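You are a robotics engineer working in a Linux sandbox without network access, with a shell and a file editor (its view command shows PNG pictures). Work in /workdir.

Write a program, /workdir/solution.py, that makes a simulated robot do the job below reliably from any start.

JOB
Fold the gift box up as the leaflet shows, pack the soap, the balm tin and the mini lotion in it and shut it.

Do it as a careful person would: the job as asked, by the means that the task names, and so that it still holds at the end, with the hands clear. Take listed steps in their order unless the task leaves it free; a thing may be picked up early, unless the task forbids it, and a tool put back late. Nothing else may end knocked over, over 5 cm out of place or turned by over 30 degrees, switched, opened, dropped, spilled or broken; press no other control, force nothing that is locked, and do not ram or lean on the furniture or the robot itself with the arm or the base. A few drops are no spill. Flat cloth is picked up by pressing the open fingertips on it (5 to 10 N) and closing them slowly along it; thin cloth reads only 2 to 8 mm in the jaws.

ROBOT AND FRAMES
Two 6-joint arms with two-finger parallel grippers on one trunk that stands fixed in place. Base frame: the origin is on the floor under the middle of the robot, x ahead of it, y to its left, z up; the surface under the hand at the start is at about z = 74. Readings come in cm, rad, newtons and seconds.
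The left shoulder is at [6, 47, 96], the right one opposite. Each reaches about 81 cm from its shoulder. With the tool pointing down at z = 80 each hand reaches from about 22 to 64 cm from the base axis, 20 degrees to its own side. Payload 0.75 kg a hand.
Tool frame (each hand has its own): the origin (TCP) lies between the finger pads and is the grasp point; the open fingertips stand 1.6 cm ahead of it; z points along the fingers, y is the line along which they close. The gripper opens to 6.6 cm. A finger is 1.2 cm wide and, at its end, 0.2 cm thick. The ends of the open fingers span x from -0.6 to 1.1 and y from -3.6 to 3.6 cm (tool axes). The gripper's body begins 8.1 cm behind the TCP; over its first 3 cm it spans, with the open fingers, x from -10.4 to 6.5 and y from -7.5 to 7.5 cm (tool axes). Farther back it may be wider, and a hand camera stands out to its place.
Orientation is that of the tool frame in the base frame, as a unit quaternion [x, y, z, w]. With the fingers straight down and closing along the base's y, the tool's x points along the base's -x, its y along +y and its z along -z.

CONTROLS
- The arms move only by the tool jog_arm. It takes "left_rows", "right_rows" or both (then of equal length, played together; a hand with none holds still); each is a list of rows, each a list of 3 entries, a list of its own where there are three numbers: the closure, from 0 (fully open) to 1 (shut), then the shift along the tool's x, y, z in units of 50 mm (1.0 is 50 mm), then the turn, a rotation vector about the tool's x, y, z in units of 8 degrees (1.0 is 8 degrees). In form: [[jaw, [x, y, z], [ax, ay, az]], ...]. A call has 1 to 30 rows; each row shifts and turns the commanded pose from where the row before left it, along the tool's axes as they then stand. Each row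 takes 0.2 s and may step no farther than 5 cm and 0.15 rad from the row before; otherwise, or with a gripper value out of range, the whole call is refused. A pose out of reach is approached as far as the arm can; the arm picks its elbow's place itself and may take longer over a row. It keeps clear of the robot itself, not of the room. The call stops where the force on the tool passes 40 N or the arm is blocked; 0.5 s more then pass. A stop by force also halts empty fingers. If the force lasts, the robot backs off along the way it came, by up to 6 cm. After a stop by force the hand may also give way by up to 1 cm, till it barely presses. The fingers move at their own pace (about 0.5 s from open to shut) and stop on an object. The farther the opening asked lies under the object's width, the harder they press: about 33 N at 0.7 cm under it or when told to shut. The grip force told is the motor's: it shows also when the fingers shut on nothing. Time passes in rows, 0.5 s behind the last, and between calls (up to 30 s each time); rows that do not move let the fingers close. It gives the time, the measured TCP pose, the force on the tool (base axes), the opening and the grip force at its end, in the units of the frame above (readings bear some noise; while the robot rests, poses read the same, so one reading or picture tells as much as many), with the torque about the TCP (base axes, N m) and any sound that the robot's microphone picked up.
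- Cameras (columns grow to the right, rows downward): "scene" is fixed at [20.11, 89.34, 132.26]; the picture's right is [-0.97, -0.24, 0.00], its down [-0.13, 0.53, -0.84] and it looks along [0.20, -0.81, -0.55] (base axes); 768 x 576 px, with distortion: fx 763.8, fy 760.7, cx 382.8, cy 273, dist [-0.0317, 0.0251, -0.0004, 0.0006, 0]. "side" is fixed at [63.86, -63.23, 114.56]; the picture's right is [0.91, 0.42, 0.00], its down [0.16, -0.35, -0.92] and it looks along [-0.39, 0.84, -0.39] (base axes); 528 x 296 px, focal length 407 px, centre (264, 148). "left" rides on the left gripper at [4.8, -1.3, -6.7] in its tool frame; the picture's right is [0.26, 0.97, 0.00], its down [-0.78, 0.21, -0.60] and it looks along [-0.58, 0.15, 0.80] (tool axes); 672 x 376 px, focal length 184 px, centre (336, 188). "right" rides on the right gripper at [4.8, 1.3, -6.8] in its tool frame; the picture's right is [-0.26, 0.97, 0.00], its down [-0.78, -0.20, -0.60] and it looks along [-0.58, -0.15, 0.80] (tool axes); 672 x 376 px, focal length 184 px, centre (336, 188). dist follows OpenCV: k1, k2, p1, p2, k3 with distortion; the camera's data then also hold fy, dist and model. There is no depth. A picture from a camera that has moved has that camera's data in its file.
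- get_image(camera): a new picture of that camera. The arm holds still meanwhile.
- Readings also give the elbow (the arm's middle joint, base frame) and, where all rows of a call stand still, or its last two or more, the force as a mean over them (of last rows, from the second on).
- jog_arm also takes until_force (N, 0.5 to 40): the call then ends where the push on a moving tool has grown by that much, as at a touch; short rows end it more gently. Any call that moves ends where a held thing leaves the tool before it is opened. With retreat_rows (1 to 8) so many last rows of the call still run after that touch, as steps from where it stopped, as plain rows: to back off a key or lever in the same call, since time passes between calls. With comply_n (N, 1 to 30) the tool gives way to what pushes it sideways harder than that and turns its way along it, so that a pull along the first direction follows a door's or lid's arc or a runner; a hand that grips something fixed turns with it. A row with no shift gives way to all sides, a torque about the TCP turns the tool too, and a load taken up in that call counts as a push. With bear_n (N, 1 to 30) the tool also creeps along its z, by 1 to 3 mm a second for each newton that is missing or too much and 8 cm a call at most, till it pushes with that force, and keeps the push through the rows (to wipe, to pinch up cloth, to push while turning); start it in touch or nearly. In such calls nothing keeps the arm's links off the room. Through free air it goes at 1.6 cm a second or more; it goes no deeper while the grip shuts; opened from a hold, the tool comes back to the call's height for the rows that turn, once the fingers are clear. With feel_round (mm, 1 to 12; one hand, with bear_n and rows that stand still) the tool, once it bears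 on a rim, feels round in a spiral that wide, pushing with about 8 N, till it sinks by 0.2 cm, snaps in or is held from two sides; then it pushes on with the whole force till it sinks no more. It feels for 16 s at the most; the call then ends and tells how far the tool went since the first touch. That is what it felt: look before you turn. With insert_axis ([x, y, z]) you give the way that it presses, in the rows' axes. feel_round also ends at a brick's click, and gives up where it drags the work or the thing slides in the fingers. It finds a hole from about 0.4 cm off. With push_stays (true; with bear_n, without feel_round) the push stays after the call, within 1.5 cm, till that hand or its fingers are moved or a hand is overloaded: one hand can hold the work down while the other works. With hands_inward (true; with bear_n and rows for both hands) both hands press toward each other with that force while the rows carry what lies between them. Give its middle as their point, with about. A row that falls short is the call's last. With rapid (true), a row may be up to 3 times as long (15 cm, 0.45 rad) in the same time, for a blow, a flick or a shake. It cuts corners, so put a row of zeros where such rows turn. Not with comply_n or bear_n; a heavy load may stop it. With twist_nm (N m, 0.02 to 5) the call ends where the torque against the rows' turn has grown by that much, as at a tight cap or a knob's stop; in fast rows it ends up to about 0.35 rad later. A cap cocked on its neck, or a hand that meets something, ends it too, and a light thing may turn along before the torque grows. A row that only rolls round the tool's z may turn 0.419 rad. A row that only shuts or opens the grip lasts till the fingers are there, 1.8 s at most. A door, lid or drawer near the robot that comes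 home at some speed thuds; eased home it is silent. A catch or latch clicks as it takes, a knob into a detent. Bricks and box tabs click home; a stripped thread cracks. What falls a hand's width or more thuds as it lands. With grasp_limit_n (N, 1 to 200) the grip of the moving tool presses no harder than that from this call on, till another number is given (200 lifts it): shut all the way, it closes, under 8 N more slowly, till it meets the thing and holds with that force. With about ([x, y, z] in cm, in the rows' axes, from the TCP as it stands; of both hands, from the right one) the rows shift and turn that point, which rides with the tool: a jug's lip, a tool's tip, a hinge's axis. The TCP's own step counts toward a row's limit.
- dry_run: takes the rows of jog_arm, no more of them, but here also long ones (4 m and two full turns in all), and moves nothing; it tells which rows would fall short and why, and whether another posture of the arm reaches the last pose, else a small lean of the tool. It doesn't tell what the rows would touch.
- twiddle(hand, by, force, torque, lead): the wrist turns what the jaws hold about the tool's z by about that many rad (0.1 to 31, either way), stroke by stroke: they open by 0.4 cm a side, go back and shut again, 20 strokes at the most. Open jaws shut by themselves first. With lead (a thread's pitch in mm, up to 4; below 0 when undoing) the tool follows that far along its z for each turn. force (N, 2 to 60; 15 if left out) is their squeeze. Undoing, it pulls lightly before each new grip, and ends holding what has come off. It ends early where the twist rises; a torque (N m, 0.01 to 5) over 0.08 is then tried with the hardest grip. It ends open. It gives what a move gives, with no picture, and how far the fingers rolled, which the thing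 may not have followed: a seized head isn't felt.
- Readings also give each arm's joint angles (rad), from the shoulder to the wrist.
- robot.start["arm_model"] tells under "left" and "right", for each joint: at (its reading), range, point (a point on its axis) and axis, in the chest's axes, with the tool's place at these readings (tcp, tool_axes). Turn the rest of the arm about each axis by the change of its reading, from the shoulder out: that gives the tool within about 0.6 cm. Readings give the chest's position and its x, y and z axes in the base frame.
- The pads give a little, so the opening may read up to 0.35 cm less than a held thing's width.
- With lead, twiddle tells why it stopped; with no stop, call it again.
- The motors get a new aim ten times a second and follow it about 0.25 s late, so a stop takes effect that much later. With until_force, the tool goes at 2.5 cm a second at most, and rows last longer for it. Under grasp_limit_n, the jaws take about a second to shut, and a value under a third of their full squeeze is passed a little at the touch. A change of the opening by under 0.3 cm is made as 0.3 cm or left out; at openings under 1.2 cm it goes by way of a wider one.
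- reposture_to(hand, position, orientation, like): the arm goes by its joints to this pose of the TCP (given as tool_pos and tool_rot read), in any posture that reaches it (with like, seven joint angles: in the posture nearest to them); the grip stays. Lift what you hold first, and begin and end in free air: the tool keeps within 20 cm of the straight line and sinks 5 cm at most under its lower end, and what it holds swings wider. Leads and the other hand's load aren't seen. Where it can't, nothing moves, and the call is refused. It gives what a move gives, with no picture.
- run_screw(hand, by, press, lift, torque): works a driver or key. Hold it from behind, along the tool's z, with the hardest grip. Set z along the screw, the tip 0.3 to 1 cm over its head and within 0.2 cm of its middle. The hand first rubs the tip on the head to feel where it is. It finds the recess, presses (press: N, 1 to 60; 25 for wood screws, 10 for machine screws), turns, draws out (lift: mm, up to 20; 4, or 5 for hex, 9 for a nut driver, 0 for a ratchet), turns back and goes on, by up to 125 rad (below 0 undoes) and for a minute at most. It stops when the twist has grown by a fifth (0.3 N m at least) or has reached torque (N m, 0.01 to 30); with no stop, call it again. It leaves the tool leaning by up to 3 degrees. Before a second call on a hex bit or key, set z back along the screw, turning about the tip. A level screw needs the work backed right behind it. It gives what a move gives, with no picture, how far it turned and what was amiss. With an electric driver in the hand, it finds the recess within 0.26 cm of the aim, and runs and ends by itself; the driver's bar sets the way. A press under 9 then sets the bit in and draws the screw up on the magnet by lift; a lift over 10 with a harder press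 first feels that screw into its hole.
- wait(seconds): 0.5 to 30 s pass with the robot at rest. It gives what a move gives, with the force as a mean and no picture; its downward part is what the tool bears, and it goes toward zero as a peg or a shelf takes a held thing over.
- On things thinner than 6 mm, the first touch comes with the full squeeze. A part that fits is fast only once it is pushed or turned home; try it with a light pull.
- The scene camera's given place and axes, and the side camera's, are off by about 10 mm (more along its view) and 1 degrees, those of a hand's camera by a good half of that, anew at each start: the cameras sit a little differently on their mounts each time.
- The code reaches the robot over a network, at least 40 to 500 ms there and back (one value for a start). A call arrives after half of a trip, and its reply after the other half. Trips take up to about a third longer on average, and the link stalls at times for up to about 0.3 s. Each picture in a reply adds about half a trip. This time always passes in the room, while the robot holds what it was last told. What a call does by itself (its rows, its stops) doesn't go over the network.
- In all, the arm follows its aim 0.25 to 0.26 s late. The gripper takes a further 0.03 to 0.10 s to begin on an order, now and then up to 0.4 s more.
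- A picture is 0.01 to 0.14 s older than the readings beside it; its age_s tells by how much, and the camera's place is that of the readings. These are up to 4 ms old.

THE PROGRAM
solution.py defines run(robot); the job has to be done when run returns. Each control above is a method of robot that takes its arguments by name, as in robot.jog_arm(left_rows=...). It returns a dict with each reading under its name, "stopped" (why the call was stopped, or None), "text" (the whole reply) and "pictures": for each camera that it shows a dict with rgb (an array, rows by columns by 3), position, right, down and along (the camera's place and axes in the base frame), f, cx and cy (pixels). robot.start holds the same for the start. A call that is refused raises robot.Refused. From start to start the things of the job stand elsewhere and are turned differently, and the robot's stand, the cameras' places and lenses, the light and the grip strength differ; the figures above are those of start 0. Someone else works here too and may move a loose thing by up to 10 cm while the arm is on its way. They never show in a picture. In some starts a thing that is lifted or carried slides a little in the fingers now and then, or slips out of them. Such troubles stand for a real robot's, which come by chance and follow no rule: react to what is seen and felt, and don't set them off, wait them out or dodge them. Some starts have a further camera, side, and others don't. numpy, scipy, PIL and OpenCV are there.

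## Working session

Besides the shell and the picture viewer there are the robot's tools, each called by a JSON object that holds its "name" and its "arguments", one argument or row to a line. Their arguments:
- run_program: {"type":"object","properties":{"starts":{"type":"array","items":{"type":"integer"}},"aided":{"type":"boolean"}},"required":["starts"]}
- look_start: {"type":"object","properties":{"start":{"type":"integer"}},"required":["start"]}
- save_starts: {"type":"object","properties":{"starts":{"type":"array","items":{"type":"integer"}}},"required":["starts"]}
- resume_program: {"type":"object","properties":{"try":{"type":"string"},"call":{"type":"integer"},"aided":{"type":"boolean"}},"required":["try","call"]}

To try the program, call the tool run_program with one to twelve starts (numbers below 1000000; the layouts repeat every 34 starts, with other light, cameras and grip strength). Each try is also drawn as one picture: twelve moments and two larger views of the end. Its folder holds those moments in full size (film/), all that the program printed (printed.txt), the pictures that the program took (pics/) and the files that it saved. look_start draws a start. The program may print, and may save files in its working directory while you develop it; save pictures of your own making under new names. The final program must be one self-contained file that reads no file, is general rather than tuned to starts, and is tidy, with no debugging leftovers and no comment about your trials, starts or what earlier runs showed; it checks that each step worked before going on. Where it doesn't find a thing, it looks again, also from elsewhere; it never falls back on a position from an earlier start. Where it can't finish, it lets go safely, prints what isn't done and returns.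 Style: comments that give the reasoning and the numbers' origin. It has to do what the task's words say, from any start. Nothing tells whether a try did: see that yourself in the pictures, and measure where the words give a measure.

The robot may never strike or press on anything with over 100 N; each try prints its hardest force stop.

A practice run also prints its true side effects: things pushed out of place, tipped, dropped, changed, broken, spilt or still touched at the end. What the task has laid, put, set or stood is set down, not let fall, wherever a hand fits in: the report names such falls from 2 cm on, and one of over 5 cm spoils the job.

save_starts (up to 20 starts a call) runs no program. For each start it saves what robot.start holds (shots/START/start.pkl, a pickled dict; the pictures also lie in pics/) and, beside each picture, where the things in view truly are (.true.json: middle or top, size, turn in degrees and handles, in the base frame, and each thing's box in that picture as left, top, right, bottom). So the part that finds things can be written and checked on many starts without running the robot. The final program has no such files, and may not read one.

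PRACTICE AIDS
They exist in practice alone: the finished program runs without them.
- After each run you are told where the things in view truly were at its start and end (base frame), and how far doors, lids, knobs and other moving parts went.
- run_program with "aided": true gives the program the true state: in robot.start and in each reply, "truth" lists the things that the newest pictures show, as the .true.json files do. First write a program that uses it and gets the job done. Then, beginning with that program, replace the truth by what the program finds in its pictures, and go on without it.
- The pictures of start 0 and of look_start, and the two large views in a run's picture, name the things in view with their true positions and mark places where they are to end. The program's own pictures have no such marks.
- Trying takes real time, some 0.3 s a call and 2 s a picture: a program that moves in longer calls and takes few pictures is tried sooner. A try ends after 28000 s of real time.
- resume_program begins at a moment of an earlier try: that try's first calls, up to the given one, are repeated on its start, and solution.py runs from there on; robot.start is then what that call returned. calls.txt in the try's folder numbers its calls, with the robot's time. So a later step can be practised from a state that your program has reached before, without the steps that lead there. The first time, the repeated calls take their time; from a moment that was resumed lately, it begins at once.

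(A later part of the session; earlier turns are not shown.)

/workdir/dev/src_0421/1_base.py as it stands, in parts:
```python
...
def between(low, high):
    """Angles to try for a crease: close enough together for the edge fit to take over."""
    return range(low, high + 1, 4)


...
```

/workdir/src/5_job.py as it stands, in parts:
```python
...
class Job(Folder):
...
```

{"name": "resume_program", "arguments": {
  "try": "runs/105_start250",
  "call": 364,
  "aided": true
}}

```text
start 250: the program ran to its end; ended at 882 s after 49 calls; force stops 0; side effects: none; picture: runs/107_start250/film.png
truly, at the start (base frame, cm): gift box middle [33.9, 14.7, 74.1], turned -8.0 degrees; soap middle [51.9, -15.5, 75.9], turned -61.0 degrees; gift box inside top [33.9, 14.9, 74.3], turned -8.0 degrees; balm tin middle [44.2, -19.8, 75.8], turned -77.0 degrees; mini lotion middle [35.7, -22.3, 75.9], turned 18.0 degrees; gift box front wall middle [32.7, 5.4, 74.1], turned to -0.0 degrees (shut 90.0, open 0.0); gift box wall top middle [32.3, 2.7, 74.1], turned to -0.0 degrees (shut 90.0, open 0.0); gift box inner wall middle [32.0, 0.1, 74.1], turned to 0.0 degrees (shut 90.0, open 0.0); gift box right side middle [44.9, 13.3, 74.1], turned to 0.0 degrees (shut 90.0, open 0.0); gift box right front ear middle [43.6, 3.8, 74.1], turned to -0.0 degrees (shut 90.0, open 0.0); gift box left side middle [22.9, 16.1, 74.1], turned to 0.0 degrees (shut 90.0, open 0.0); gift box left front ear middle [21.7, 6.7, 74.1], turned to -0.0 degrees (shut 90.0, open 0.0); gift box back wall middle [35.1, 23.9, 74.1], turned to -0.0 degrees (shut 90.0, open 0.0); parts board middle [43.8, -18.9, 74.4], turned -67.0 degrees; gift box right back ear middle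 [46.1, 22.4, 74.1], turned to 0.0 degrees (shut 90.0, open 0.0); gift box left back ear middle [24.2, 25.3, 74.1], turned to 0.0 degrees (shut 90.0, open 0.0)
truly, at the end (base frame, cm): gift box middle [39.6, 16.7, 74.1], turned 13.0 degrees; soap middle [37.2, 14.6, 75.4], turned 9.0 degrees; gift box inside top [39.5, 16.9, 74.3], turned 13.0 degrees; balm tin middle [44.2, 16.6, 75.3], turned 19.0 degrees; mini lotion middle [39.5, 20.8, 75.4], turned 101.0 degrees; parts board middle [43.8, -18.9, 74.4], turned -67.0 degrees; gift box back wall middle [38.1, 23.6, 76.6], turned to 87.4 degrees (shut 90.0, open 0.0); gift box left back ear middle [32.3, 21.9, 76.6], turned to 89.4 degrees (shut 90.0, open 0.0); gift box right back ear middle [44.0, 24.5, 76.6], turned to 89.4 degrees (shut 90.0, open 0.0); gift box lid middle [39.4, 17.4, 78.8], turned to 93.6 degrees (shut 90.0, open 0.0); gift box left lid wing middle [31.4, 15.4, 77.0], turned to 87.8 degrees (shut 90.0, open 0.0); gift box left side middle [31.1, 14.9, 76.6], turned to 89.5 degrees (shut 90.0, open 0.0); gift box right lid wing middle [47.6, 19.0, 77.0], turned to 87.8 degrees (shut 90.0, open 0.0); gift box right side middle [48.1, 18.6, 76.6], turned to 89.5 degrees (shut 90.0, open 0.0); gift box wall top middle [41.0, 10.3, 78.9], turned to 91.3 degrees (shut 90.0, open 0.0); gift box lid flap middle [40.8, 11.1, 76.8], turned to 86.1 degrees (shut 90.0, open 0.0)
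truly, parts that move: gift box front wall turns from 90 (shut) to 0 (open) degrees: -0 at the start, -0 to 90.6 on the way, 89.4 at the end; gift box wall top turns from 90 (shut) to 0 (open) degrees: -0 at the start, -0 to 91.6 on the way, 91.3 at the end; gift box inner wall turns from 90 (shut) to 0 (open) degrees: 0 at the start, 0 to 89.6 on the way, 87.9 at the end; gift box right side turns from 90 (shut) to 0 (open) degrees: 0 at the start, 0 to 89.5 on the way, 89.5 at the end; gift box right front ear turns from 90 (shut) to 0 (open) degrees: -0 at the start, -0 to 90.1 on the way, 89.6 at the end; gift box left side turns from 90 (shut) to 0 (open) degrees: 0 at the start, 0 to 89.5 on the way, 89.5 at the end; gift box left front ear turns from 90 (shut) to 0 (open) degrees: -0 at the start, -0 to 90.8 on the way, 89.6 at the end; gift box back wall turns from 90 (shut) to 0 (open) degrees: -0 at the start, -0 to 90.5 on the way, 87.4 at the end
finished
```

```bash
cd /workdir; W=215 dev/ls $(dev/L) | sed -E 's/(iw|wt)=[0-9]+\?? ?//g' | tail -n +6 | head -44
```

```text
#375 lower_lid<act2 l -0.3,2.7,8.2 e -0.3,-0.2,-0.0 F -2,1,5 r -0.4,-5.9,4.8 e -0.4,0.7,-0.2 F -2,-0,17 w0.00 | 0.0,-0.2,0.2 bw=90 f=58 l=50  
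#376 lower_lid<act2 r 0.5,-9.9,7.1 e 0.5,0.1,0.1 F 5,4,-2 w0.00 | 0.1,-0.2,0.2 bw=90 f=58 l=50  
#377 tuck_flap<_tuck l -0.5,2.3,7.5 e -0.5,-0.3,-0.2 F 1,-2,1 r 0.3,-11.0,10.9 e 0.3,0.0,-0.1 F 0,0,-2 w0.00 | 0.4,-1.1,0.2 bw=90 f=58 l=48  
#378 tuck_flap<_tuck r 0.2,-7.5,11.4 e 0.2,-0.4,0.2 F -7,-5,1 w0.00 | 0.4,-1.1,0.2 bw=90 f=57 l=47  
#379 tuck_flap<_tuck l -0.4,2.6,7.5 e -0.4,-0.0,-0.2 F -1,2,2 r -0.3,-3.8,8.6 e -0.3,0.6,0.1 F -5,-8,1 w0.00 | 0.3,-1.1,-0.8 bw=90 f=118 l=46  
#380 tuck_flap<_tuck l -0.3,1.7,6.0 e -0.3,-0.3,0.1 F -4,3,6 r -0.4,-4.9,6.0 e -0.4,0.5,-0.3 F 6,2,-3 w0.00 | 0.4,-1.3,-1.8 bw=87 f=132 l=73  
#381 tuck_flap<_tuck l -0.2,1.8,5.7 e -0.2,-0.1,-0.2 F -1,-1,3 r -0.5,-3.3,8.4 e -0.5,0.4,0.1 F -6,-5,0 w0.00 | 0.4,-1.3,-1.8 bw=86 f=75 l=77  
#382 tuck_flap<_tuck r -0.3,-3.4,7.3 e -0.3,0.5,0.3 F 1,1,1 w0.00 | 0.4,-1.3,-1.8 bw=89 f=75 l=76  
#383 press_lid<act2 l 0.2,3.1,7.4 e 0.2,0.2,0.0 F 2,-1,-4 r -0.4,-3.9,5.5 e -0.4,0.5,0.5 F -5,-3,5 w0.00 | 0.4,-1.3,-1.8 bw=90 f=46 l=84  
#384 press_lid<act2 r -0.3,-3.9,5.3 e -0.3,0.4,0.2 F -5,-3,7 w0.00 | 0.4,-1.3,-1.8 bw=90 f=36 l=85  
#386 press_lid<act2 l 0.2,5.9,13.9 e 0.2,0.2,-0.1 F 1,-0,-2 r -0.3,-3.5,11.9 e -0.2,0.4,-0.1 F -0,0,-3 w0.00 | 0.4,-1.3,-1.8 bw=83 f=56 l=64  
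#390 LOOK LSLSLS at 39.6,16.6,12.3 bw=53 l=50 f=60  | 0.0,-0.0,-0.3 bw=52 f=58 l=51 
-- #390 t=820 try: the lid is not shut
#393 lower_lid<act2 l 0.1,11.3,6.5 e 0.1,-0.1,0.1 F 1,-0,2 | 0.0,-0.0,-0.3 bw=52 f=58 l=51  
#396 lower_lid<act2 r -0.1,-6.7,4.8 e -0.1,-0.2,-0.1 F -4,-5,22 w0.00 | 0.0,0.1,-0.3 bw=52 f=58? l=51  
#397 lower_lid<act2 l -0.0,3.0,8.0 e -0.0,0.1,-0.2 F -2,2,3 r -0.1,-6.5,4.9 e -0.1,0.1,-0.1 F -3,-5,20 w0.00 | 0.0,0.2,-0.3 bw=84 f=58 l=61  
#398 lower_lid<act2 r -0.0,-9.7,7.0 e -0.0,0.3,0.0 F 7,4,-1 w0.00 | 0.1,0.3,0.7 bw=84 f=58 l=63  
#399 tuck_flap<_tuck l -0.0,2.7,7.4 e -0.0,0.1,-0.3 F -2,2,4 r 0.2,-10.7,11.1 e 0.2,0.3,0.1 F 5,3,-2 w0.00 | 0.1,0.3,0.7 bw=84 f=58 l=69  
#400 tuck_flap<_tuck r -0.2,-6.9,11.3 e -0.2,0.2,0.3 F -5,-4,2 w0.00 | 0.1,0.3,0.7 bw=84 f=58 l=69  
#401 tuck_flap<_tuck l -0.2,2.5,7.2 e -0.2,-0.1,-0.5 F -0,4,1 r -0.6,-4.0,8.3 e -0.6,0.4,-0.2 F -5,-8,2 w0.00 | 0.0,0.3,0.7 bw=84 f=107 l=71  
#402 tuck_flap<_tuck l -0.1,1.8,5.9 e -0.1,-0.2,0.0 F -2,4,5 r -0.2,-5.2,6.2 e -0.2,0.2,-0.1 F 3,2,-2 w0.00 | 0.1,0.2,0.7 bw=86 f=92 l=84  
#403 tuck_flap<_tuck l -0.1,1.8,5.8 e -0.1,-0.2,-0.1 F -1,-0,4 r -0.1,-4.0,8.0 e -0.1,-0.2,-0.2 F -5,-4,1 w0.00 | 0.1,0.2,0.7 bw=86 f=92 l=84  
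#404 tuck_flap<_tuck r -0.1,-4.0,7.0 e -0.1,-0.0,0.0 F 1,1,2 w0.00 | 0.1,0.2,0.7 bw=86 f=92 l=84  
#405 press_lid<act2 l -0.1,2.8,7.7 e -0.1,-0.1,0.3 F 2,-1,-3 r 0.2,-4.5,5.0 e 0.2,-0.2,-0.1 F 1,1,2 w0.00 | 0.1,0.2,0.7 bw=87 f=87 l=93  
#407 press_lid<act2 l -0.1,5.6,14.1 e -0.1,-0.1,0.1 F 0,0,-2 r 0.1,-4.2,11.6 e 0.1,-0.3,-0.4 F -0,-0,-2 w0.00 | 0.1,0.2,0.7 bw=87 f=86 l=94  
#411 LOOK LSLSLS at 39.7,16.7,12.8 bw=84 l=93 f=88  | -0.0,0.1,0.2 bw=87 f=86 l=94 
== #411 t=875 clear
FINISHED t=882 -0.0,0.1,0.2 bw=87 f=86 l=94 
```

```bash
cd /workdir; cat > /tmp/x2.py <<'E'
_sh0 = Job.shut
def _sh(s):
    s.doubts = {s.LID_CREASES: s.LID_RESTS, 'back_wall': between(32, 88), 'lid': between(0, 96), 'flap': between(14, 94)}
    _sh0(s)
Job.shut = _sh
E
dev/mk runs/105_start250/w388.pkl /tmp/x2.py
```

```text
(no output)
```

{"name": "resume_program", "arguments": {
  "try": "runs/105_start250",
  "call": 388,
  "aided": true
}}

```text
start 250: the program ran to its end; ended at 885 s after 27 calls; force stops 0; side effects: none; picture: runs/108_start250/film.png
truly, at the start (base frame, cm): gift box middle [33.9, 14.7, 74.1], turned -8.0 degrees; soap middle [51.9, -15.5, 75.9], turned -61.0 degrees; gift box inside top [33.9, 14.9, 74.3], turned -8.0 degrees; balm tin middle [44.2, -19.8, 75.8], turned -77.0 degrees; mini lotion middle [35.7, -22.3, 75.9], turned 18.0 degrees; gift box front wall middle [32.7, 5.4, 74.1], turned to -0.0 degrees (shut 90.0, open 0.0); gift box wall top middle [32.3, 2.7, 74.1], turned to -0.0 degrees (shut 90.0, open 0.0); gift box inner wall middle [32.0, 0.1, 74.1], turned to 0.0 degrees (shut 90.0, open 0.0); gift box right side middle [44.9, 13.3, 74.1], turned to 0.0 degrees (shut 90.0, open 0.0); gift box right front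 ear middle [43.6, 3.8, 74.1], turned to -0.0 degrees (shut 90.0, open 0.0); gift box left side middle [22.9, 16.1, 74.1], turned to 0.0 degrees (shut 90.0, open 0.0); gift box left front ear middle [21.7, 6.7, 74.1], turned to -0.0 degrees (shut 90.0, open 0.0); gift box back wall middle [35.1, 23.9, 74.1], turned to -0.0 degrees (shut 90.0, open 0.0); parts board middle [43.8, -18.9, 74.4], turned -67.0 degrees; gift box right back ear middle [46.1, 22.4, 74.1], turned to 0.0 degrees (shut 90.0, open 0.0); gift box left back ear middle [24.2, 25.3, 74.1], turned to 0.0 degrees (shut 90.0, open 0.0)
truly, at the end (base frame, cm): gift box middle [39.4, 16.5, 74.1], turned 14.0 degrees; soap middle [37.1, 14.3, 75.4], turned 11.0 degrees; gift box inside top [39.3, 16.7, 74.3], turned 14.0 degrees; balm tin middle [44.0, 16.4, 75.3], turned 21.0 degrees; mini lotion middle [39.3, 20.4, 75.4], turned 103.0 degrees; parts board middle [43.8, -18.9, 74.4], turned -67.0 degrees; gift box back wall middle [37.6, 23.3, 76.6], turned to 87.4 degrees (shut 90.0, open 0.0); gift box left back ear middle [32.0, 21.5, 76.6], turned to 89.4 degrees (shut 90.0, open 0.0); gift box right back ear middle [43.5, 24.4, 76.6], turned to 89.4 degrees (shut 90.0, open 0.0); gift box lid middle [39.2, 17.2, 78.8], turned to 93.6 degrees (shut 90.0, open 0.0); gift box left lid wing middle [31.3, 14.9, 77.0], turned to 87.7 degrees (shut 90.0, open 0.0); gift box right lid wing middle [47.3, 19.0, 77.0], turned to 87.7 degrees (shut 90.0, open 0.0); gift box left side middle [31.0, 14.4, 76.6], turned to 89.4 degrees (shut 90.0, open 0.0); gift box right side middle [47.8, 18.7, 76.6], turned to 89.4 degrees (shut 90.0, open 0.0); gift box wall top middle [41.0, 10.2, 78.9], turned to 90.7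 degrees (shut 90.0, open 0.0); gift box lid flap middle [40.8, 11.0, 76.8], turned to 86.0 degrees (shut 90.0, open 0.0)
truly, parts that move: gift box front wall turns from 90 (shut) to 0 (open) degrees: -0 at the start, -0 to 90.6 on the way, 89.4 at the end; gift box wall top turns from 90 (shut) to 0 (open) degrees: -0 at the start, -0 to 90.9 on the way, 90.7 at the end; gift box inner wall turns from 90 (shut) to 0 (open) degrees: 0 at the start, 0 to 89.6 on the way, 88.4 at the end; gift box right side turns from 90 (shut) to 0 (open) degrees: 0 at the start, 0 to 89.4 on the way, 89.4 at the end; gift box right front ear turns from 90 (shut) to 0 (open) degrees: -0 at the start, -0 to 89.6 on the way, 89.6 at the end; gift box left side turns from 90 (shut) to 0 (open) degrees: 0 at the start, 0 to 89.4 on the way, 89.4 at the end; gift box left front ear turns from 90 (shut) to 0 (open) degrees: -0 at the start, -0 to 89.6 on the way, 89.6 at the end; gift box back wall turns from 90 (shut) to 0 (open) degrees: -0 at the start, -0 to 90.5 on the way, 87.4 at the end
finished
```

```bash
cd /workdir; W=215 dev/ls $(dev/L) | sed -E 's/(iw|wt)=[0-9]+\?? ?//g' | head -44
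```

```text
== #388 t=821 shut
#392 LOOK LSLSLS at 39.5,16.5,14.3 bw=53 l=54 f=21  | 0.0,-0.1,-0.3 bw=52 f=24 l=54 
-- #392 t=822 try: the lid is not shut
#395 lower_lid<act2 l 0.2,11.2,6.7 e 0.2,-0.0,0.2 F -2,0,3 | 0.0,-0.1,-0.3 bw=52 f=24 l=54  
#398 lower_lid<act2 r -0.2,-6.5,4.9 e -0.2,0.1,-0.0 F -3,-3,20 w0.00 | 0.0,-0.1,-0.3 bw=52 f=24? l=54  
#399 lower_lid<act2 l 0.6,2.6,8.3 e 0.6,-0.2,0.2 F -1,1,-2 r -0.1,-6.4,5.0 e -0.1,0.1,0.0 F -4,-4,20 w0.00 | 0.0,0.0,-0.3 bw=82 f=24 l=62  
#400 lower_lid<act2 r 0.2,-9.7,7.3 e 0.2,0.3,0.3 F 5,5,-2 w0.00 | 0.1,0.0,-0.3 bw=82 f=24 l=63  
#401 tuck_flap<act2 l 0.5,2.3,7.7 e 0.5,-0.3,0.0 F -2,2,2 r -0.1,-10.8,11.0 e -0.1,0.2,0.0 F 3,3,-2 w0.00 | 0.1,-0.1,-0.3 bw=84 f=24 l=67  
#402 tuck_flap<act2 r -0.2,-6.5,13.5 e -0.2,0.1,0.4 F -5,-4,0 w0.00 | 0.1,-0.1,-0.3 bw=84 f=24 l=67  
#403 tuck_flap<act2 l -0.0,2.2,7.4 e -0.0,-0.4,-0.3 F 1,3,-0 r 0.1,-4.4,8.4 e 0.1,0.1,-0.1 F -6,-9,1 w0.00 | 0.0,0.0,-0.3 bw=84 f=103 l=70  
#404 tuck_flap<act2 l -0.0,1.8,6.1 e -0.0,-0.2,0.2 F -1,2,3 r 0.2,-5.2,6.2 e 0.2,0.2,-0.1 F 6,3,-3 w0.00 | 0.0,0.1,-0.3 bw=86 f=92 l=82  
#405 tuck_flap<act2 l -0.0,1.7,6.0 e -0.0,-0.2,0.1 F -2,0,5 r 0.1,-3.7,8.3 e 0.1,0.0,0.1 F -5,-3,2 w0.00 | 0.0,0.1,-0.3 bw=86 f=92 l=82  
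#406 tuck_flap<act2 r 0.2,-3.7,7.3 e 0.2,0.2,0.3 F 0,1,2 w0.00 | 0.0,0.1,-0.3 bw=86 f=92 l=83  
#407 press_lid<act2 l -0.2,2.8,7.7 e -0.2,-0.2,0.3 F 3,-2,-3 r 0.3,-4.3,5.2 e 0.3,0.1,0.1 F -0,1,2 w0.00 | 0.0,0.1,-0.3 bw=87 f=88 l=92  
#409 press_lid<act2 l -0.3,5.7,14.1 e -0.3,0.0,0.1 F -0,-0,-2 r 0.2,-4.0,11.6 e 0.2,-0.1,-0.4 F 1,-0,-2 w0.00 | 0.0,0.0,-0.3 bw=87 f=86 l=94  
#413 LOOK LSLSLS at 39.5,16.5,14.4 bw=84 l=94 f=88  | 0.0,0.1,-0.4 bw=87 f=86 l=94 
== #413 t=877 clear
FINISHED t=885 0.0,0.1,-0.4 bw=87 f=86 l=94 
```

```bash
cd /workdir; rm -rf dev/src_0600; cp -r src dev/src_0600; awk 'length>120{print FILENAME": "FNR}' src/*.py; dev/mk
```

```text
(no output)
```

{"name": "run_program", "arguments": {
  "starts": [252,253,254,255,256,257,258,259,260,261,262,263],
  "aided": true
}}

```text
start 252: the program ran to its end; ended at 849 s after 382 calls; force stops 0; side effects: none; picture: runs/109_start252/film.png
truly, at the start (base frame, cm): gift box middle [34.3, 4.9, 74.1], turned -7.0 degrees; soap middle [46.5, -30.7, 75.9], turned -118.0 degrees; gift box inside top [34.3, 5.0, 74.3], turned -7.0 degrees; balm tin middle [38.7, -26.5, 75.8], turned -134.0 degrees; mini lotion middle [32.0, -20.7, 75.9], turned -39.0 degrees; gift box front wall middle [33.2, -4.4, 74.1], turned to -0.0 degrees (shut 90.0, open 0.0); gift box wall top middle [32.9, -7.1, 74.1], turned to -0.0 degrees (shut 90.0, open 0.0); parts board middle [39.3, -25.7, 74.4], turned -124.0 degrees; gift box right side middle [45.3, 3.6, 74.1], turned to 0.0 degrees (shut 90.0, open 0.0); gift box inner wall middle [32.6, -9.8, 74.1], turned to 0.0 degrees (shut 90.0, open 0.0); gift box right front ear middle [44.2, -5.8, 74.1], turned to -0.0 degrees (shut 90.0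, open 0.0); gift box left side middle [23.3, 6.1, 74.1], turned to 0.0 degrees (shut 90.0, open 0.0); gift box back wall middle [35.3, 14.1, 74.1], turned to -0.0 degrees (shut 90.0, open 0.0); gift box left front ear middle [22.2, -3.3, 74.1], turned to -0.0 degrees (shut 90.0, open 0.0); gift box right back ear middle [46.3, 12.8, 74.1], turned to 0.0 degrees (shut 90.0, open 0.0); gift box left back ear middle [24.4, 15.3, 74.1], turned to 0.0 degrees (shut 90.0, open 0.0)
truly, at the end (base frame, cm): gift box middle [38.8, 17.6, 74.1], turned 15.0 degrees; soap middle [36.4, 15.1, 75.4], turned 13.0 degrees; gift box inside top [38.8, 17.7, 74.3], turned 15.0 degrees; balm tin middle [43.4, 17.5, 75.3], turned -33.0 degrees; mini lotion middle [38.1, 21.2, 75.4], turned 104.0 degrees; parts board middle [39.3, -25.7, 74.4], turned -124.0 degrees; gift box back wall middle [37.0, 24.3, 76.6], turned to 87.3 degrees (shut 90.0, open 0.0); gift box left back ear middle [31.3, 22.4, 76.6], turned to 89.4 degrees (shut 90.0, open 0.0); gift box right back ear middle [42.9, 25.5, 76.6], turned to 89.4 degrees (shut 90.0, open 0.0); gift box lid middle [38.6, 18.3, 79.0], turned to 92.5 degrees (shut 90.0, open 0.0); gift box left lid wing middle [30.7, 15.8, 77.2], turned to 87.7 degrees (shut 90.0, open 0.0); gift box right lid wing middle [46.7, 20.2, 77.2], turned to 87.7 degrees (shut 90.0, open 0.0); gift box left side middle [30.5, 15.3, 76.6], turned to 89.2 degrees (shut 90.0, open 0.0); gift box right side middle [47.2, 19.9, 76.6], turned to 89.2 degrees (shut 90.0, open 0.0); gift box wall top middle [40.6, 11.2, 79.0], turned to 88.5 degrees (shut 90.0, open 0.0); gift box lid flap middle [40.4, 12.0, 77.0], turned to 87.1 degrees (shut 90.0, open 0.0)
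truly, parts that move: gift box front wall turns from 90 (shut) to 0 (open) degrees: -0 at the start, -1.2 to 90.5 on the way, 89.4 at the end; gift box wall top turns from 90 (shut) to 0 (open) degrees: -0 at the start, -0.3 to 96.8 on the way, 88.5 at the end; gift box right side turns from 90 (shut) to 0 (open) degrees: 0 at the start, 0 to 143 on the way, 89.2 at the end; gift box inner wall turns from 90 (shut) to 0 (open) degrees: 0 at the start, 0 to 109.2 on the way, 90.6 at the end; gift box right front ear turns from 90 (shut) to 0 (open) degrees: -0 at the start, -19.3 to 150.2 on the way, 89.6 at the end; gift box left side turns from 90 (shut) to 0 (open) degrees: 0 at the start, 0 to 142.8 on the way, 89.2 at the end; gift box back wall turns from 90 (shut) to 0 (open) degrees: -0 at the start, -1.2 to 90.5 on the way, 87.3 at the end; gift box left front ear turns from 90 (shut) to 0 (open) degrees: -0 at the start, -18.9 to 150.1 on the way, 89.6 at the end
finished

start 253: the program ran to its end; ended at 841 s after 398 calls; force stops 0; side effects: none; picture: runs/109_start253/film.png
truly, at the start (base frame, cm): gift box middle [36.4, 10.1, 74.1], turned -20.0 degrees; soap middle [33.8, -16.1, 75.9], turned 14.0 degrees; gift box inside top [36.5, 10.3, 74.3], turned -20.0 degrees; balm tin middle [35.9, -24.7, 75.8], turned -2.0 degrees; mini lotion middle [36.1, -33.5, 75.9], turned 93.0 degrees; gift box front wall middle [33.2, 1.4, 74.1], turned to -0.0 degrees (shut 90.0, open 0.0); gift box wall top middle [32.2, -1.2, 74.1], turned to -0.0 degrees (shut 90.0, open 0.0); gift box left side middle [26.1, 14.0, 74.1], turned to 0.0 degrees (shut 90.0, open 0.0); gift box back wall middle [39.7, 18.8, 74.1], turned to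 -0.0 degrees (shut 90.0, open 0.0); gift box left front ear middle [22.8, 5.1, 74.1], turned to -0.0 degrees (shut 90.0, open 0.0); gift box inner wall middle [31.3, -3.7, 74.1], turned to 0.0 degrees (shut 90.0, open 0.0); gift box right side middle [46.8, 6.2, 74.1], turned to 0.0 degrees (shut 90.0, open 0.0); gift box right front ear middle [43.5, -2.7, 74.1], turned to -0.0 degrees (shut 90.0, open 0.0); gift box left back ear middle [29.3, 22.6, 74.1], turned to 0.0 degrees (shut 90.0, open 0.0); gift box right back ear middle [50.0, 14.9, 74.1], turned to 0.0 degrees (shut 90.0, open 0.0); parts board middle [34.9, -24.8, 74.4], turned 8.0 degrees
truly, at the end (base frame, cm): gift box middle [39.4, 16.8, 74.1], turned 15.0 degrees; soap middle [36.2, 14.3, 75.4], turned 14.0 degrees; gift box inside top [39.4, 17.0, 74.3], turned 15.0 degrees; balm tin middle [43.8, 16.5, 75.3], turned 95.0 degrees; mini lotion middle [38.6, 20.6, 75.4], turned -75.0 degrees; parts board middle [34.9, -24.8, 74.4], turned 8.0 degrees; gift box back wall middle [37.7, 23.6, 76.6], turned to 87.4 degrees (shut 90.0, open 0.0); gift box left back ear middle [32.0, 21.7, 76.6], turned to 89.4 degrees (shut 90.0, open 0.0); gift box right back ear middle [43.6, 24.7, 76.6], turned to 89.4 degrees (shut 90.0, open 0.0); gift box lid middle [39.2, 17.5, 78.8], turned to 93.5 degrees (shut 90.0, open 0.0); gift box left lid wing middle [31.3, 15.2, 77.0], turned to 88.4 degrees (shut 90.0, open 0.0); gift box right lid wing middle [47.3, 19.3, 77.0], turned to 87.9 degrees (shut 90.0, open 0.0); gift box left side middle [31.0, 14.7, 76.6], turned to 89.4 degrees (shut 90.0, open 0.0); gift box right side middle [47.8, 19.0, 76.6], turned to 89.4 degrees (shut 90.0, open 0.0); gift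 box wall top middle [41.1, 10.4, 79.0], turned to 87.8 degrees (shut 90.0, open 0.0); gift box lid flap middle [40.9, 11.3, 76.8], turned to 86.2 degrees (shut 90.0, open 0.0)
truly, parts that move: gift box front wall turns from 90 (shut) to 0 (open) degrees: -0 at the start, -1.9 to 90.5 on the way, 89.4 at the end; gift box wall top turns from 90 (shut) to 0 (open) degrees: -0 at the start, -0.3 to 97.4 on the way, 87.8 at the end; gift box left side turns from 90 (shut) to 0 (open) degrees: 0 at the start, 0 to 143.5 on the way, 89.4 at the end; gift box back wall turns from 90 (shut) to 0 (open) degrees: -0 at the start, -1.3 to 90.5 on the way, 87.4 at the end; gift box left front ear turns from 90 (shut) to 0 (open) degrees: -0 at the start, -20.7 to 150.6 on the way, 89.6 at the end; gift box inner wall turns from 90 (shut) to 0 (open) degrees: 0 at the start, 0 to 110.3 on the way, 91.4 at the end; gift box right side turns from 90 (shut) to 0 (open) degrees: 0 at the start, 0 to 140.9 on the way, 89.4 at the end; gift box right front ear turns from 90 (shut) to 0 (open) degrees: -0 at the start, -13.2 to 150 on the way, 89.6 at the end
finished

start 254: the program ran to its end; ended at 833 s after 391 calls; force stops 0; side effects: none; picture: runs/109_start254/film.png
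truly, at the start (base frame, cm): gift box middle [46.4, 6.4, 74.1], turned 0.0 degrees; soap middle [46.7, -19.5, 75.9], turned -89.0 degrees; gift box inside top [46.4, 6.6, 74.3], turned 0.0 degrees; balm tin middle [37.8, -19.7, 75.8], turned -105.0 degrees; mini lotion middle [29.2, -17.9, 75.9], turned -10.0 degrees; parts board middle [37.9, -18.7, 74.4], turned -95.0 degrees; gift box left side middle [35.3, 6.3, 74.1], turned to 0.0 degrees (shut 90.0, open 0.0); gift box inner wall middle [46.5, -8.4, 74.1], turned to 0.0 degrees (shut 90.0, open 0.0); gift box left front ear middle [35.4, -3.2, 74.1], turned to -0.0 degrees (shut 90.0, open 0.0); gift box left back ear middle [35.3, 15.6, 74.1], turned to 0.0 degrees (shut 90.0, open 0.0); gift box wall top middle [46.5, -5.7, 74.1], turned to -0.0 degrees (shut 90.0, open 0.0); gift box front wall middle [46.5, -2.9, 74.1], turned to -0.0 degrees (shut 90.0, open 0.0); gift box back wall middle [46.3, 15.7, 74.1], turned to -0.0 degrees (shut 90.0, open 0.0); gift box left lid wing middle [36.2, 24.7, 74.1], turned to 0.0 degrees (shut 90.0, open 0.0); gift box right front ear middle [57.5, -3.0, 74.1], turned to -0.0 degrees (shut 90.0, open 0.0); gift box lid middle [46.2, 24.5, 74.1], turned to 0.0 degrees (shut 90.0, open 0.0)
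truly, at the end (base frame, cm): gift box middle [39.2, 17.5, 74.1], turned 13.0 degrees; soap middle [36.5, 15.1, 75.4], turned 7.0 degrees; gift box inside top [39.2, 17.7, 74.3], turned 13.0 degrees; balm tin middle [43.8, 17.2, 75.3], turned -14.0 degrees; mini lotion middle [38.9, 21.4, 75.4], turned 101.0 degrees; parts board middle [37.9, -18.7, 74.4], turned -95.0 degrees; gift box back wall middle [37.6, 24.3, 76.6], turned to 87.4 degrees (shut 90.0, open 0.0); gift box left back ear middle [31.9, 22.6, 76.6], turned to 89.5 degrees (shut 90.0, open 0.0); gift box right back ear middle [43.5, 25.3, 76.6], turned to 89.5 degrees (shut 90.0, open 0.0); gift box lid middle [39.0, 18.2, 78.9], turned to 92.8 degrees (shut 90.0, open 0.0); gift box left lid wing middle [31.0, 16.0, 77.1], turned to 87.7 degrees (shut 90.0, open 0.0); gift box right lid wing middle [47.2, 19.8, 77.1], turned to 87.7 degrees (shut 90.0, open 0.0); gift box left side middle [30.7, 15.5, 76.6], turned to 89.2 degrees (shut 90.0, open 0.0); gift box right side middle [47.7, 19.5, 76.6], turned to 89.2 degrees (shut 90.0, open 0.0); gift box wall top middle [40.7, 11.1, 79.0], turned to 87.8 degrees (shut 90.0, open 0.0); gift box lid flap middle [40.5, 11.9, 76.9], turned to 86.8 degrees (shut 90.0, open 0.0)
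truly, parts that move: gift box left side turns from 90 (shut) to 0 (open) degrees: 0 at the start, 0 to 145 on the way, 89.2 at the end; gift box inner wall turns from 90 (shut) to 0 (open) degrees: 0 at the start, 0 to 108.9 on the way, 91.4 at the end; gift box left front ear turns from 90 (shut) to 0 (open) degrees: -0 at the start, -24.9 to 150.3 on the way, 89.6 at the end; gift box left back ear turns from 90 (shut) to 0 (open) degrees: 0 at the start, -24.9 to 149.2 on the way, 89.5 at the end; gift box wall top turns from 90 (shut) to 0 (open) degrees: -0 at the start, -0.3 to 97.2 on the way, 87.8 at the end; gift box front wall turns from 90 (shut) to 0 (open) degrees: -0 at the start, -1.5 to 90.5 on the way, 89.4 at the end; gift box back wall turns from 90 (shut) to 0 (open) degrees: -0 at the start, -1.3 to 90.5 on the way, 87.4 at the end; gift box left lid wing turns from 90 (shut) to 0 (open) degrees: 0 at the start, -0.2 to 143.4 on the way, 87.7 at the end
finished

start 255: the program ran to its end; ended at 860 s after 399 calls; force stops 0; side effects: none; picture: runs/109_start255/film.png
truly, at the start (base frame, cm): gift box middle [50.4, 20.1, 74.1], turned -1.0 degrees; soap middle [41.8, -24.6, 75.9], turned 165.0 degrees; gift box inside top [50.4, 20.3, 74.3], turned -1.0 degrees; balm tin middle [44.1, -16.0, 75.8], turned 149.0 degrees; mini lotion middle [48.2, -8.2, 75.9], turned -116.0 degrees; gift box left front ear middle [39.1, 10.9, 74.1], turned to -0.0 degrees (shut 90.0, open 0.0); gift box left side middle [39.3, 20.4, 74.1], turned to 0.0 degrees (shut 90.0, open 0.0); gift box left back ear middle [39.6, 29.6, 74.1], turned to 0.0 degrees (shut 90.0, open 0.0); gift box front wall middle [50.1, 10.8, 74.1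], turned to -0.0 degrees (shut 90.0, open 0.0); parts board middle [45.0, -16.4, 74.4], turned 159.0 degrees; gift box wall top middle [50.1, 8.0, 74.1], turned to -0.0 degrees (shut 90.0, open 0.0); gift box inner wall middle [50.0, 5.3, 74.1], turned to 0.0 degrees (shut 90.0, open 0.0); gift box back wall middle [50.6, 29.4, 74.1], turned to -0.0 degrees (shut 90.0, open 0.0); gift box left lid wing middle [40.8, 38.8, 74.1], turned to 0.0 degrees (shut 90.0, open 0.0); gift box right front ear middle [61.2, 10.3, 74.1], turned to -0.0 degrees (shut 90.0, open 0.0); gift box right side middle [61.4, 19.8, 74.1], turned to 0.0 degrees (shut 90.0, open 0.0)
truly, at the end (base frame, cm): gift box middle [40.1, 17.2, 74.1], turned 14.0 degrees; soap middle [37.2, 14.4, 75.4], turned -168.0 degrees; gift box inside top [40.1, 17.3, 74.3], turned 14.0 degrees; balm tin middle [44.5, 17.0, 75.3], turned -118.0 degrees; mini lotion middle [39.7, 20.9, 75.4], turned -75.0 degrees; parts board middle [45.0, -16.4, 74.4], turned 159.0 degrees; gift box back wall middle [38.4, 23.9, 76.6], turned to 87.9 degrees (shut 90.0, open 0.0); gift box left back ear middle [32.7, 22.1, 76.6], turned to 89.9 degrees (shut 90.0, open 0.0); gift box right back ear middle [44.3, 25.0, 76.6], turned to 89.9 degrees (shut 90.0, open 0.0); gift box lid middle [40.0, 17.8, 78.8], turned to 93.3 degrees (shut 90.0, open 0.0); gift box left lid wing middle [32.0, 15.5, 77.0], turned to 87.7 degrees (shut 90.0, open 0.0); gift box right lid wing middle [48.0, 19.6, 77.0], turned to 87.7 degrees (shut 90.0, open 0.0); gift box left side middle [31.7, 15.0, 76.6], turned to 89.4 degrees (shut 90.0, open 0.0); gift box right side middle [48.5, 19.3, 76.6], turned to 89.4 degrees (shut 90.0, open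 0.0); gift box wall top middle [41.8, 10.8, 79.0], turned to 88.7 degrees (shut 90.0, open 0.0); gift box lid flap middle [41.6, 11.6, 76.7], turned to 86.4 degrees (shut 90.0, open 0.0)
truly, parts that move: gift box left front ear turns from 90 (shut) to 0 (open) degrees: -0 at the start, -20.7 to 150.2 on the way, 89.6 at the end; gift box left side turns from 90 (shut) to 0 (open) degrees: 0 at the start, 0 to 143.5 on the way, 89.4 at the end; gift box left back ear turns from 90 (shut) to 0 (open) degrees: 0 at the start, -20.7 to 148.3 on the way, 89.9 at the end; gift box front wall turns from 90 (shut) to 0 (open) degrees: -0 at the start, -1.1 to 90.5 on the way, 89.4 at the end; gift box wall top turns from 90 (shut) to 0 (open) degrees: -0 at the start, -0.3 to 97.6 on the way, 88.7 at the end; gift box inner wall turns from 90 (shut) to 0 (open) degrees: 0 at the start, 0 to 110.3 on the way, 90.4 at the end; gift box back wall turns from 90 (shut) to 0 (open) degrees: -0 at the start, -1.3 to 90.5 on the way, 87.9 at the end; gift box left lid wing turns from 90 (shut) to 0 (open) degrees: 0 at the start, 0 to 145.3 on the way, 87.7 at the end
finished

start 256: the program ran to its end; ended at 968 s after 444 calls; force stops 0; side effects: none; picture: runs/109_start256/film.png
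truly, at the start (base frame, cm): gift box middle [42.4, 11.9, 74.1], turned -19.0 degrees; soap middle [46.7, -13.9, 75.9], turned -5.0 degrees; gift box inside top [42.4, 12.1, 74.3], turned -19.0 degrees; balm tin middle [46.0, -22.8, 75.8], turned -21.0 degrees; mini lotion middle [43.3, -31.2, 75.9], turned 74.0 degrees; gift box left front ear middle [28.8, 6.7, 74.1], turned to -0.0 degrees (shut 90.0, open 0.0); gift box front wall middle [39.3, 3.1, 74.1], turned to -0.0 degrees (shut 90.0, open 0.0); gift box wall top middle [38.3, 0.6, 74.1], turned to -0.0 degrees (shut 90.0, open 0.0); gift box left side middle [31.9, 15.6, 74.1], turned to 0.0 degrees (shut 90.0, open 0.0); gift box inner wall middle [37.4, -2.0, 74.1], turned to 0.0 degrees (shut 90.0, open 0.0); parts board middle [45.0, -22.6, 74.4], turned -11.0 degrees; gift box right front ear middle [49.6, -0.7, 74.1], turned to -0.0 degrees (shut 90.0, open 0.0); gift box left back ear middle [35.0, 24.4, 74.1], turned to 0.0 degrees (shut 90.0, open 0.0); gift box back wall middle [45.5, 20.7, 74.1], turned to -0.0 degrees (shut 90.0, open 0.0); gift box right side middle [52.8, 8.2, 74.1], turned to 0.0 degrees (shut 90.0, open 0.0); gift box right back ear middle [55.9, 17.0, 74.1], turned to 0.0 degrees (shut 90.0, open 0.0)
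truly, at the end (base frame, cm): gift box middle [39.7, 17.3, 74.1], turned 15.0 degrees; soap middle [36.5, 14.6, 75.4], turned 14.0 degrees; gift box inside top [39.7, 17.4, 74.3], turned 15.0 degrees; balm tin middle [44.7, 17.3, 75.3], turned 79.0 degrees; mini lotion middle [39.1, 20.9, 75.4], turned 105.0 degrees; parts board middle [45.0, -22.6, 74.4], turned -11.0 degrees; gift box back wall middle [37.9, 24.1, 76.6], turned to 87.4 degrees (shut 90.0, open 0.0); gift box left back ear middle [32.2, 22.1, 76.6], turned to 89.5 degrees (shut 90.0, open 0.0); gift box right back ear middle [43.8, 25.2, 76.6], turned to 89.5 degrees (shut 90.0, open 0.0); gift box lid middle [39.5, 18.0, 78.9], turned to 92.6 degrees (shut 90.0, open 0.0); gift box left lid wing middle [31.6, 15.6, 77.1], turned to 87.7 degrees (shut 90.0, open 0.0); gift box right lid wing middle [47.6, 19.8, 77.1], turned to 87.7 degrees (shut 90.0, open 0.0); gift box left side middle [31.3, 15.1, 76.6], turned to 89.2 degrees (shut 90.0, open 0.0); gift box right side middle [48.1, 19.5, 76.6], turned to 89.2 degrees (shut 90.0, open 0.0); gift box wall top middle [41.4, 10.9, 79.0], turned to 87.8 degrees (shut 90.0, open 0.0); gift box lid flap middle [41.2, 11.7, 77.0], turned to 87.0 degrees (shut 90.0, open 0.0)
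truly, parts that move: gift box left front ear turns from 90 (shut) to 0 (open) degrees: -0 at the start, -17.3 to 149 on the way, 89.6 at the end; gift box front wall turns from 90 (shut) to 0 (open) degrees: -0 at the start, -1.3 to 90.6 on the way, 89.4 at the end; gift box wall top turns from 90 (shut) to 0 (open) degrees: -0 at the start, -0.4 to 97.6 on the way, 87.8 at the end; gift box left side turns from 90 (shut) to 0 (open) degrees: 0 at the start, 0 to 142.2 on the way, 89.2 at the end; gift box inner wall turns from 90 (shut) to 0 (open) degrees: 0 at the start, 0 to 110.4 on the way, 91.3 at the end; gift box right front ear turns from 90 (shut) to 0 (open) degrees: -0 at the start, -20.1 to 149 on the way, 89.6 at the end; gift box left back ear turns from 90 (shut) to 0 (open) degrees: 0 at the start, -17.3 to 148.8 on the way, 89.5 at the end; gift box back wall turns from 90 (shut) to 0 (open) degrees: -0 at the start, -1.3 to 90.5 on the way, 87.4 at the end
finished

start 257: the program ran to its end; ended at 883 s after 429 calls; force stops 0; side effects: none; picture: runs/109_start257/film.png
truly, at the start (base frame, cm): gift box middle [42.4, 11.1, 74.1], turned 23.0 degrees; soap middle [63.6, -17.7, 75.9], turned -59.0 degrees; gift box inside top [42.3, 11.2, 74.3], turned 23.0 degrees; balm tin middle [56.1, -22.4, 75.8], turned -75.0 degrees; mini lotion middle [47.7, -25.2, 75.9], turned 20.0 degrees; gift box left side middle [32.2, 6.8, 74.1], turned to 0.0 degrees (shut 90.0, open 0.0); gift box left front ear middle [35.9, -2.0, 74.1], turned to -0.0 degrees (shut 90.0, open 0.0); gift box left back ear middle [28.6, 15.4, 74.1], turned to 0.0 degrees (shut 90.0, open 0.0); parts board middle [55.7, -21.5, 74.4], turned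 -65.0 degrees; gift box front wall middle [46.0, 2.5, 74.1], turned to -0.0 degrees (shut 90.0, open 0.0); gift box back wall middle [38.8, 19.7, 74.1], turned to -0.0 degrees (shut 90.0, open 0.0); gift box wall top middle [47.1, -0.1, 74.1], turned to -0.0 degrees (shut 90.0, open 0.0); gift box inner wall middle [48.1, -2.6, 74.1], turned to -0.0 degrees (shut 90.0, open 0.0); gift box left lid wing middle [26.1, 24.2, 74.1], turned to 0.0 degrees (shut 90.0, open 0.0); gift box right side middle [52.6, 15.3, 74.1], turned to -0.0 degrees (shut 90.0, open 0.0); gift box lid middle [35.4, 27.8, 74.1], turned to -0.0 degrees (shut 90.0, open 0.0)
truly, at the end (base frame, cm): gift box middle [38.5, 17.4, 74.1], turned 14.0 degrees; soap middle [36.2, 15.0, 75.4], turned 11.0 degrees; gift box inside top [38.5, 17.5, 74.3], turned 14.0 degrees; balm tin middle [43.4, 17.3, 75.3], turned 96.0 degrees; mini lotion middle [38.0, 21.4, 75.4], turned 104.0 degrees; gift box back wall middle [36.8, 24.2, 76.6], turned to 87.3 degrees (shut 90.0, open 0.0); gift box left back ear middle [31.1, 22.3, 76.6], turned to 89.4 degrees (shut 90.0, open 0.0); gift box right back ear middle [42.7, 25.3, 76.6], turned to 89.4 degrees (shut 90.0, open 0.0); gift box lid middle [38.3, 18.1, 79.0], turned to 92.5 degrees (shut 90.0, open 0.0); gift box left lid wing middle [30.4, 15.7, 77.2], turned to 87.7 degrees (shut 90.0, open 0.0); gift box right lid wing middle [46.4, 19.8, 77.2], turned to 87.7 degrees (shut 90.0, open 0.0); gift box left side middle [30.1, 15.2, 76.6], turned to 89.2 degrees (shut 90.0, open 0.0); parts board middle [55.8, -21.4, 74.4], turned -65.0 degrees; gift box right side middle [46.9, 19.5, 76.6], turned to 89.2 degrees (shut 90.0, open 0.0); gift box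 wall top middle [40.1, 11.0, 79.0], turned to 87.9 degrees (shut 90.0, open 0.0); gift box lid flap middle [39.9, 11.8, 77.0], turned to 87.1 degrees (shut 90.0, open 0.0)
truly, parts that move: gift box left side turns from 90 (shut) to 0 (open) degrees: 0 at the start, -0.1 to 144.8 on the way, 89.2 at the end; gift box left front ear turns from 90 (shut) to 0 (open) degrees: -0 at the start, -24.3 to 150.5 on the way, 89.6 at the end; gift box left back ear turns from 90 (shut) to 0 (open) degrees: 0 at the start, -24.3 to 148.7 on the way, 89.4 at the end; gift box front wall turns from 90 (shut) to 0 (open) degrees: -0 at the start, -1.9 to 90.6 on the way, 89.4 at the end; gift box back wall turns from 90 (shut) to 0 (open) degrees: -0 at the start, -1.3 to 90.5 on the way, 87.3 at the end; gift box wall top turns from 90 (shut) to 0 (open) degrees: -0 at the start, -0.2 to 97.5 on the way, 87.9 at the end; gift box inner wall turns from 90 (shut) to 0 (open) degrees: -0 at the start, -0 to 109.9 on the way, 91.3 at the end; gift box left lid wing turns from 90 (shut) to 0 (open) degrees: 0 at the start, 0 to 146.7 on the way, 87.7 at the end
finished

start 258: the program ran to its end; ended at 1018 s after 487 calls; force stops 0; side effects: none; picture: runs/109_start258/film.png
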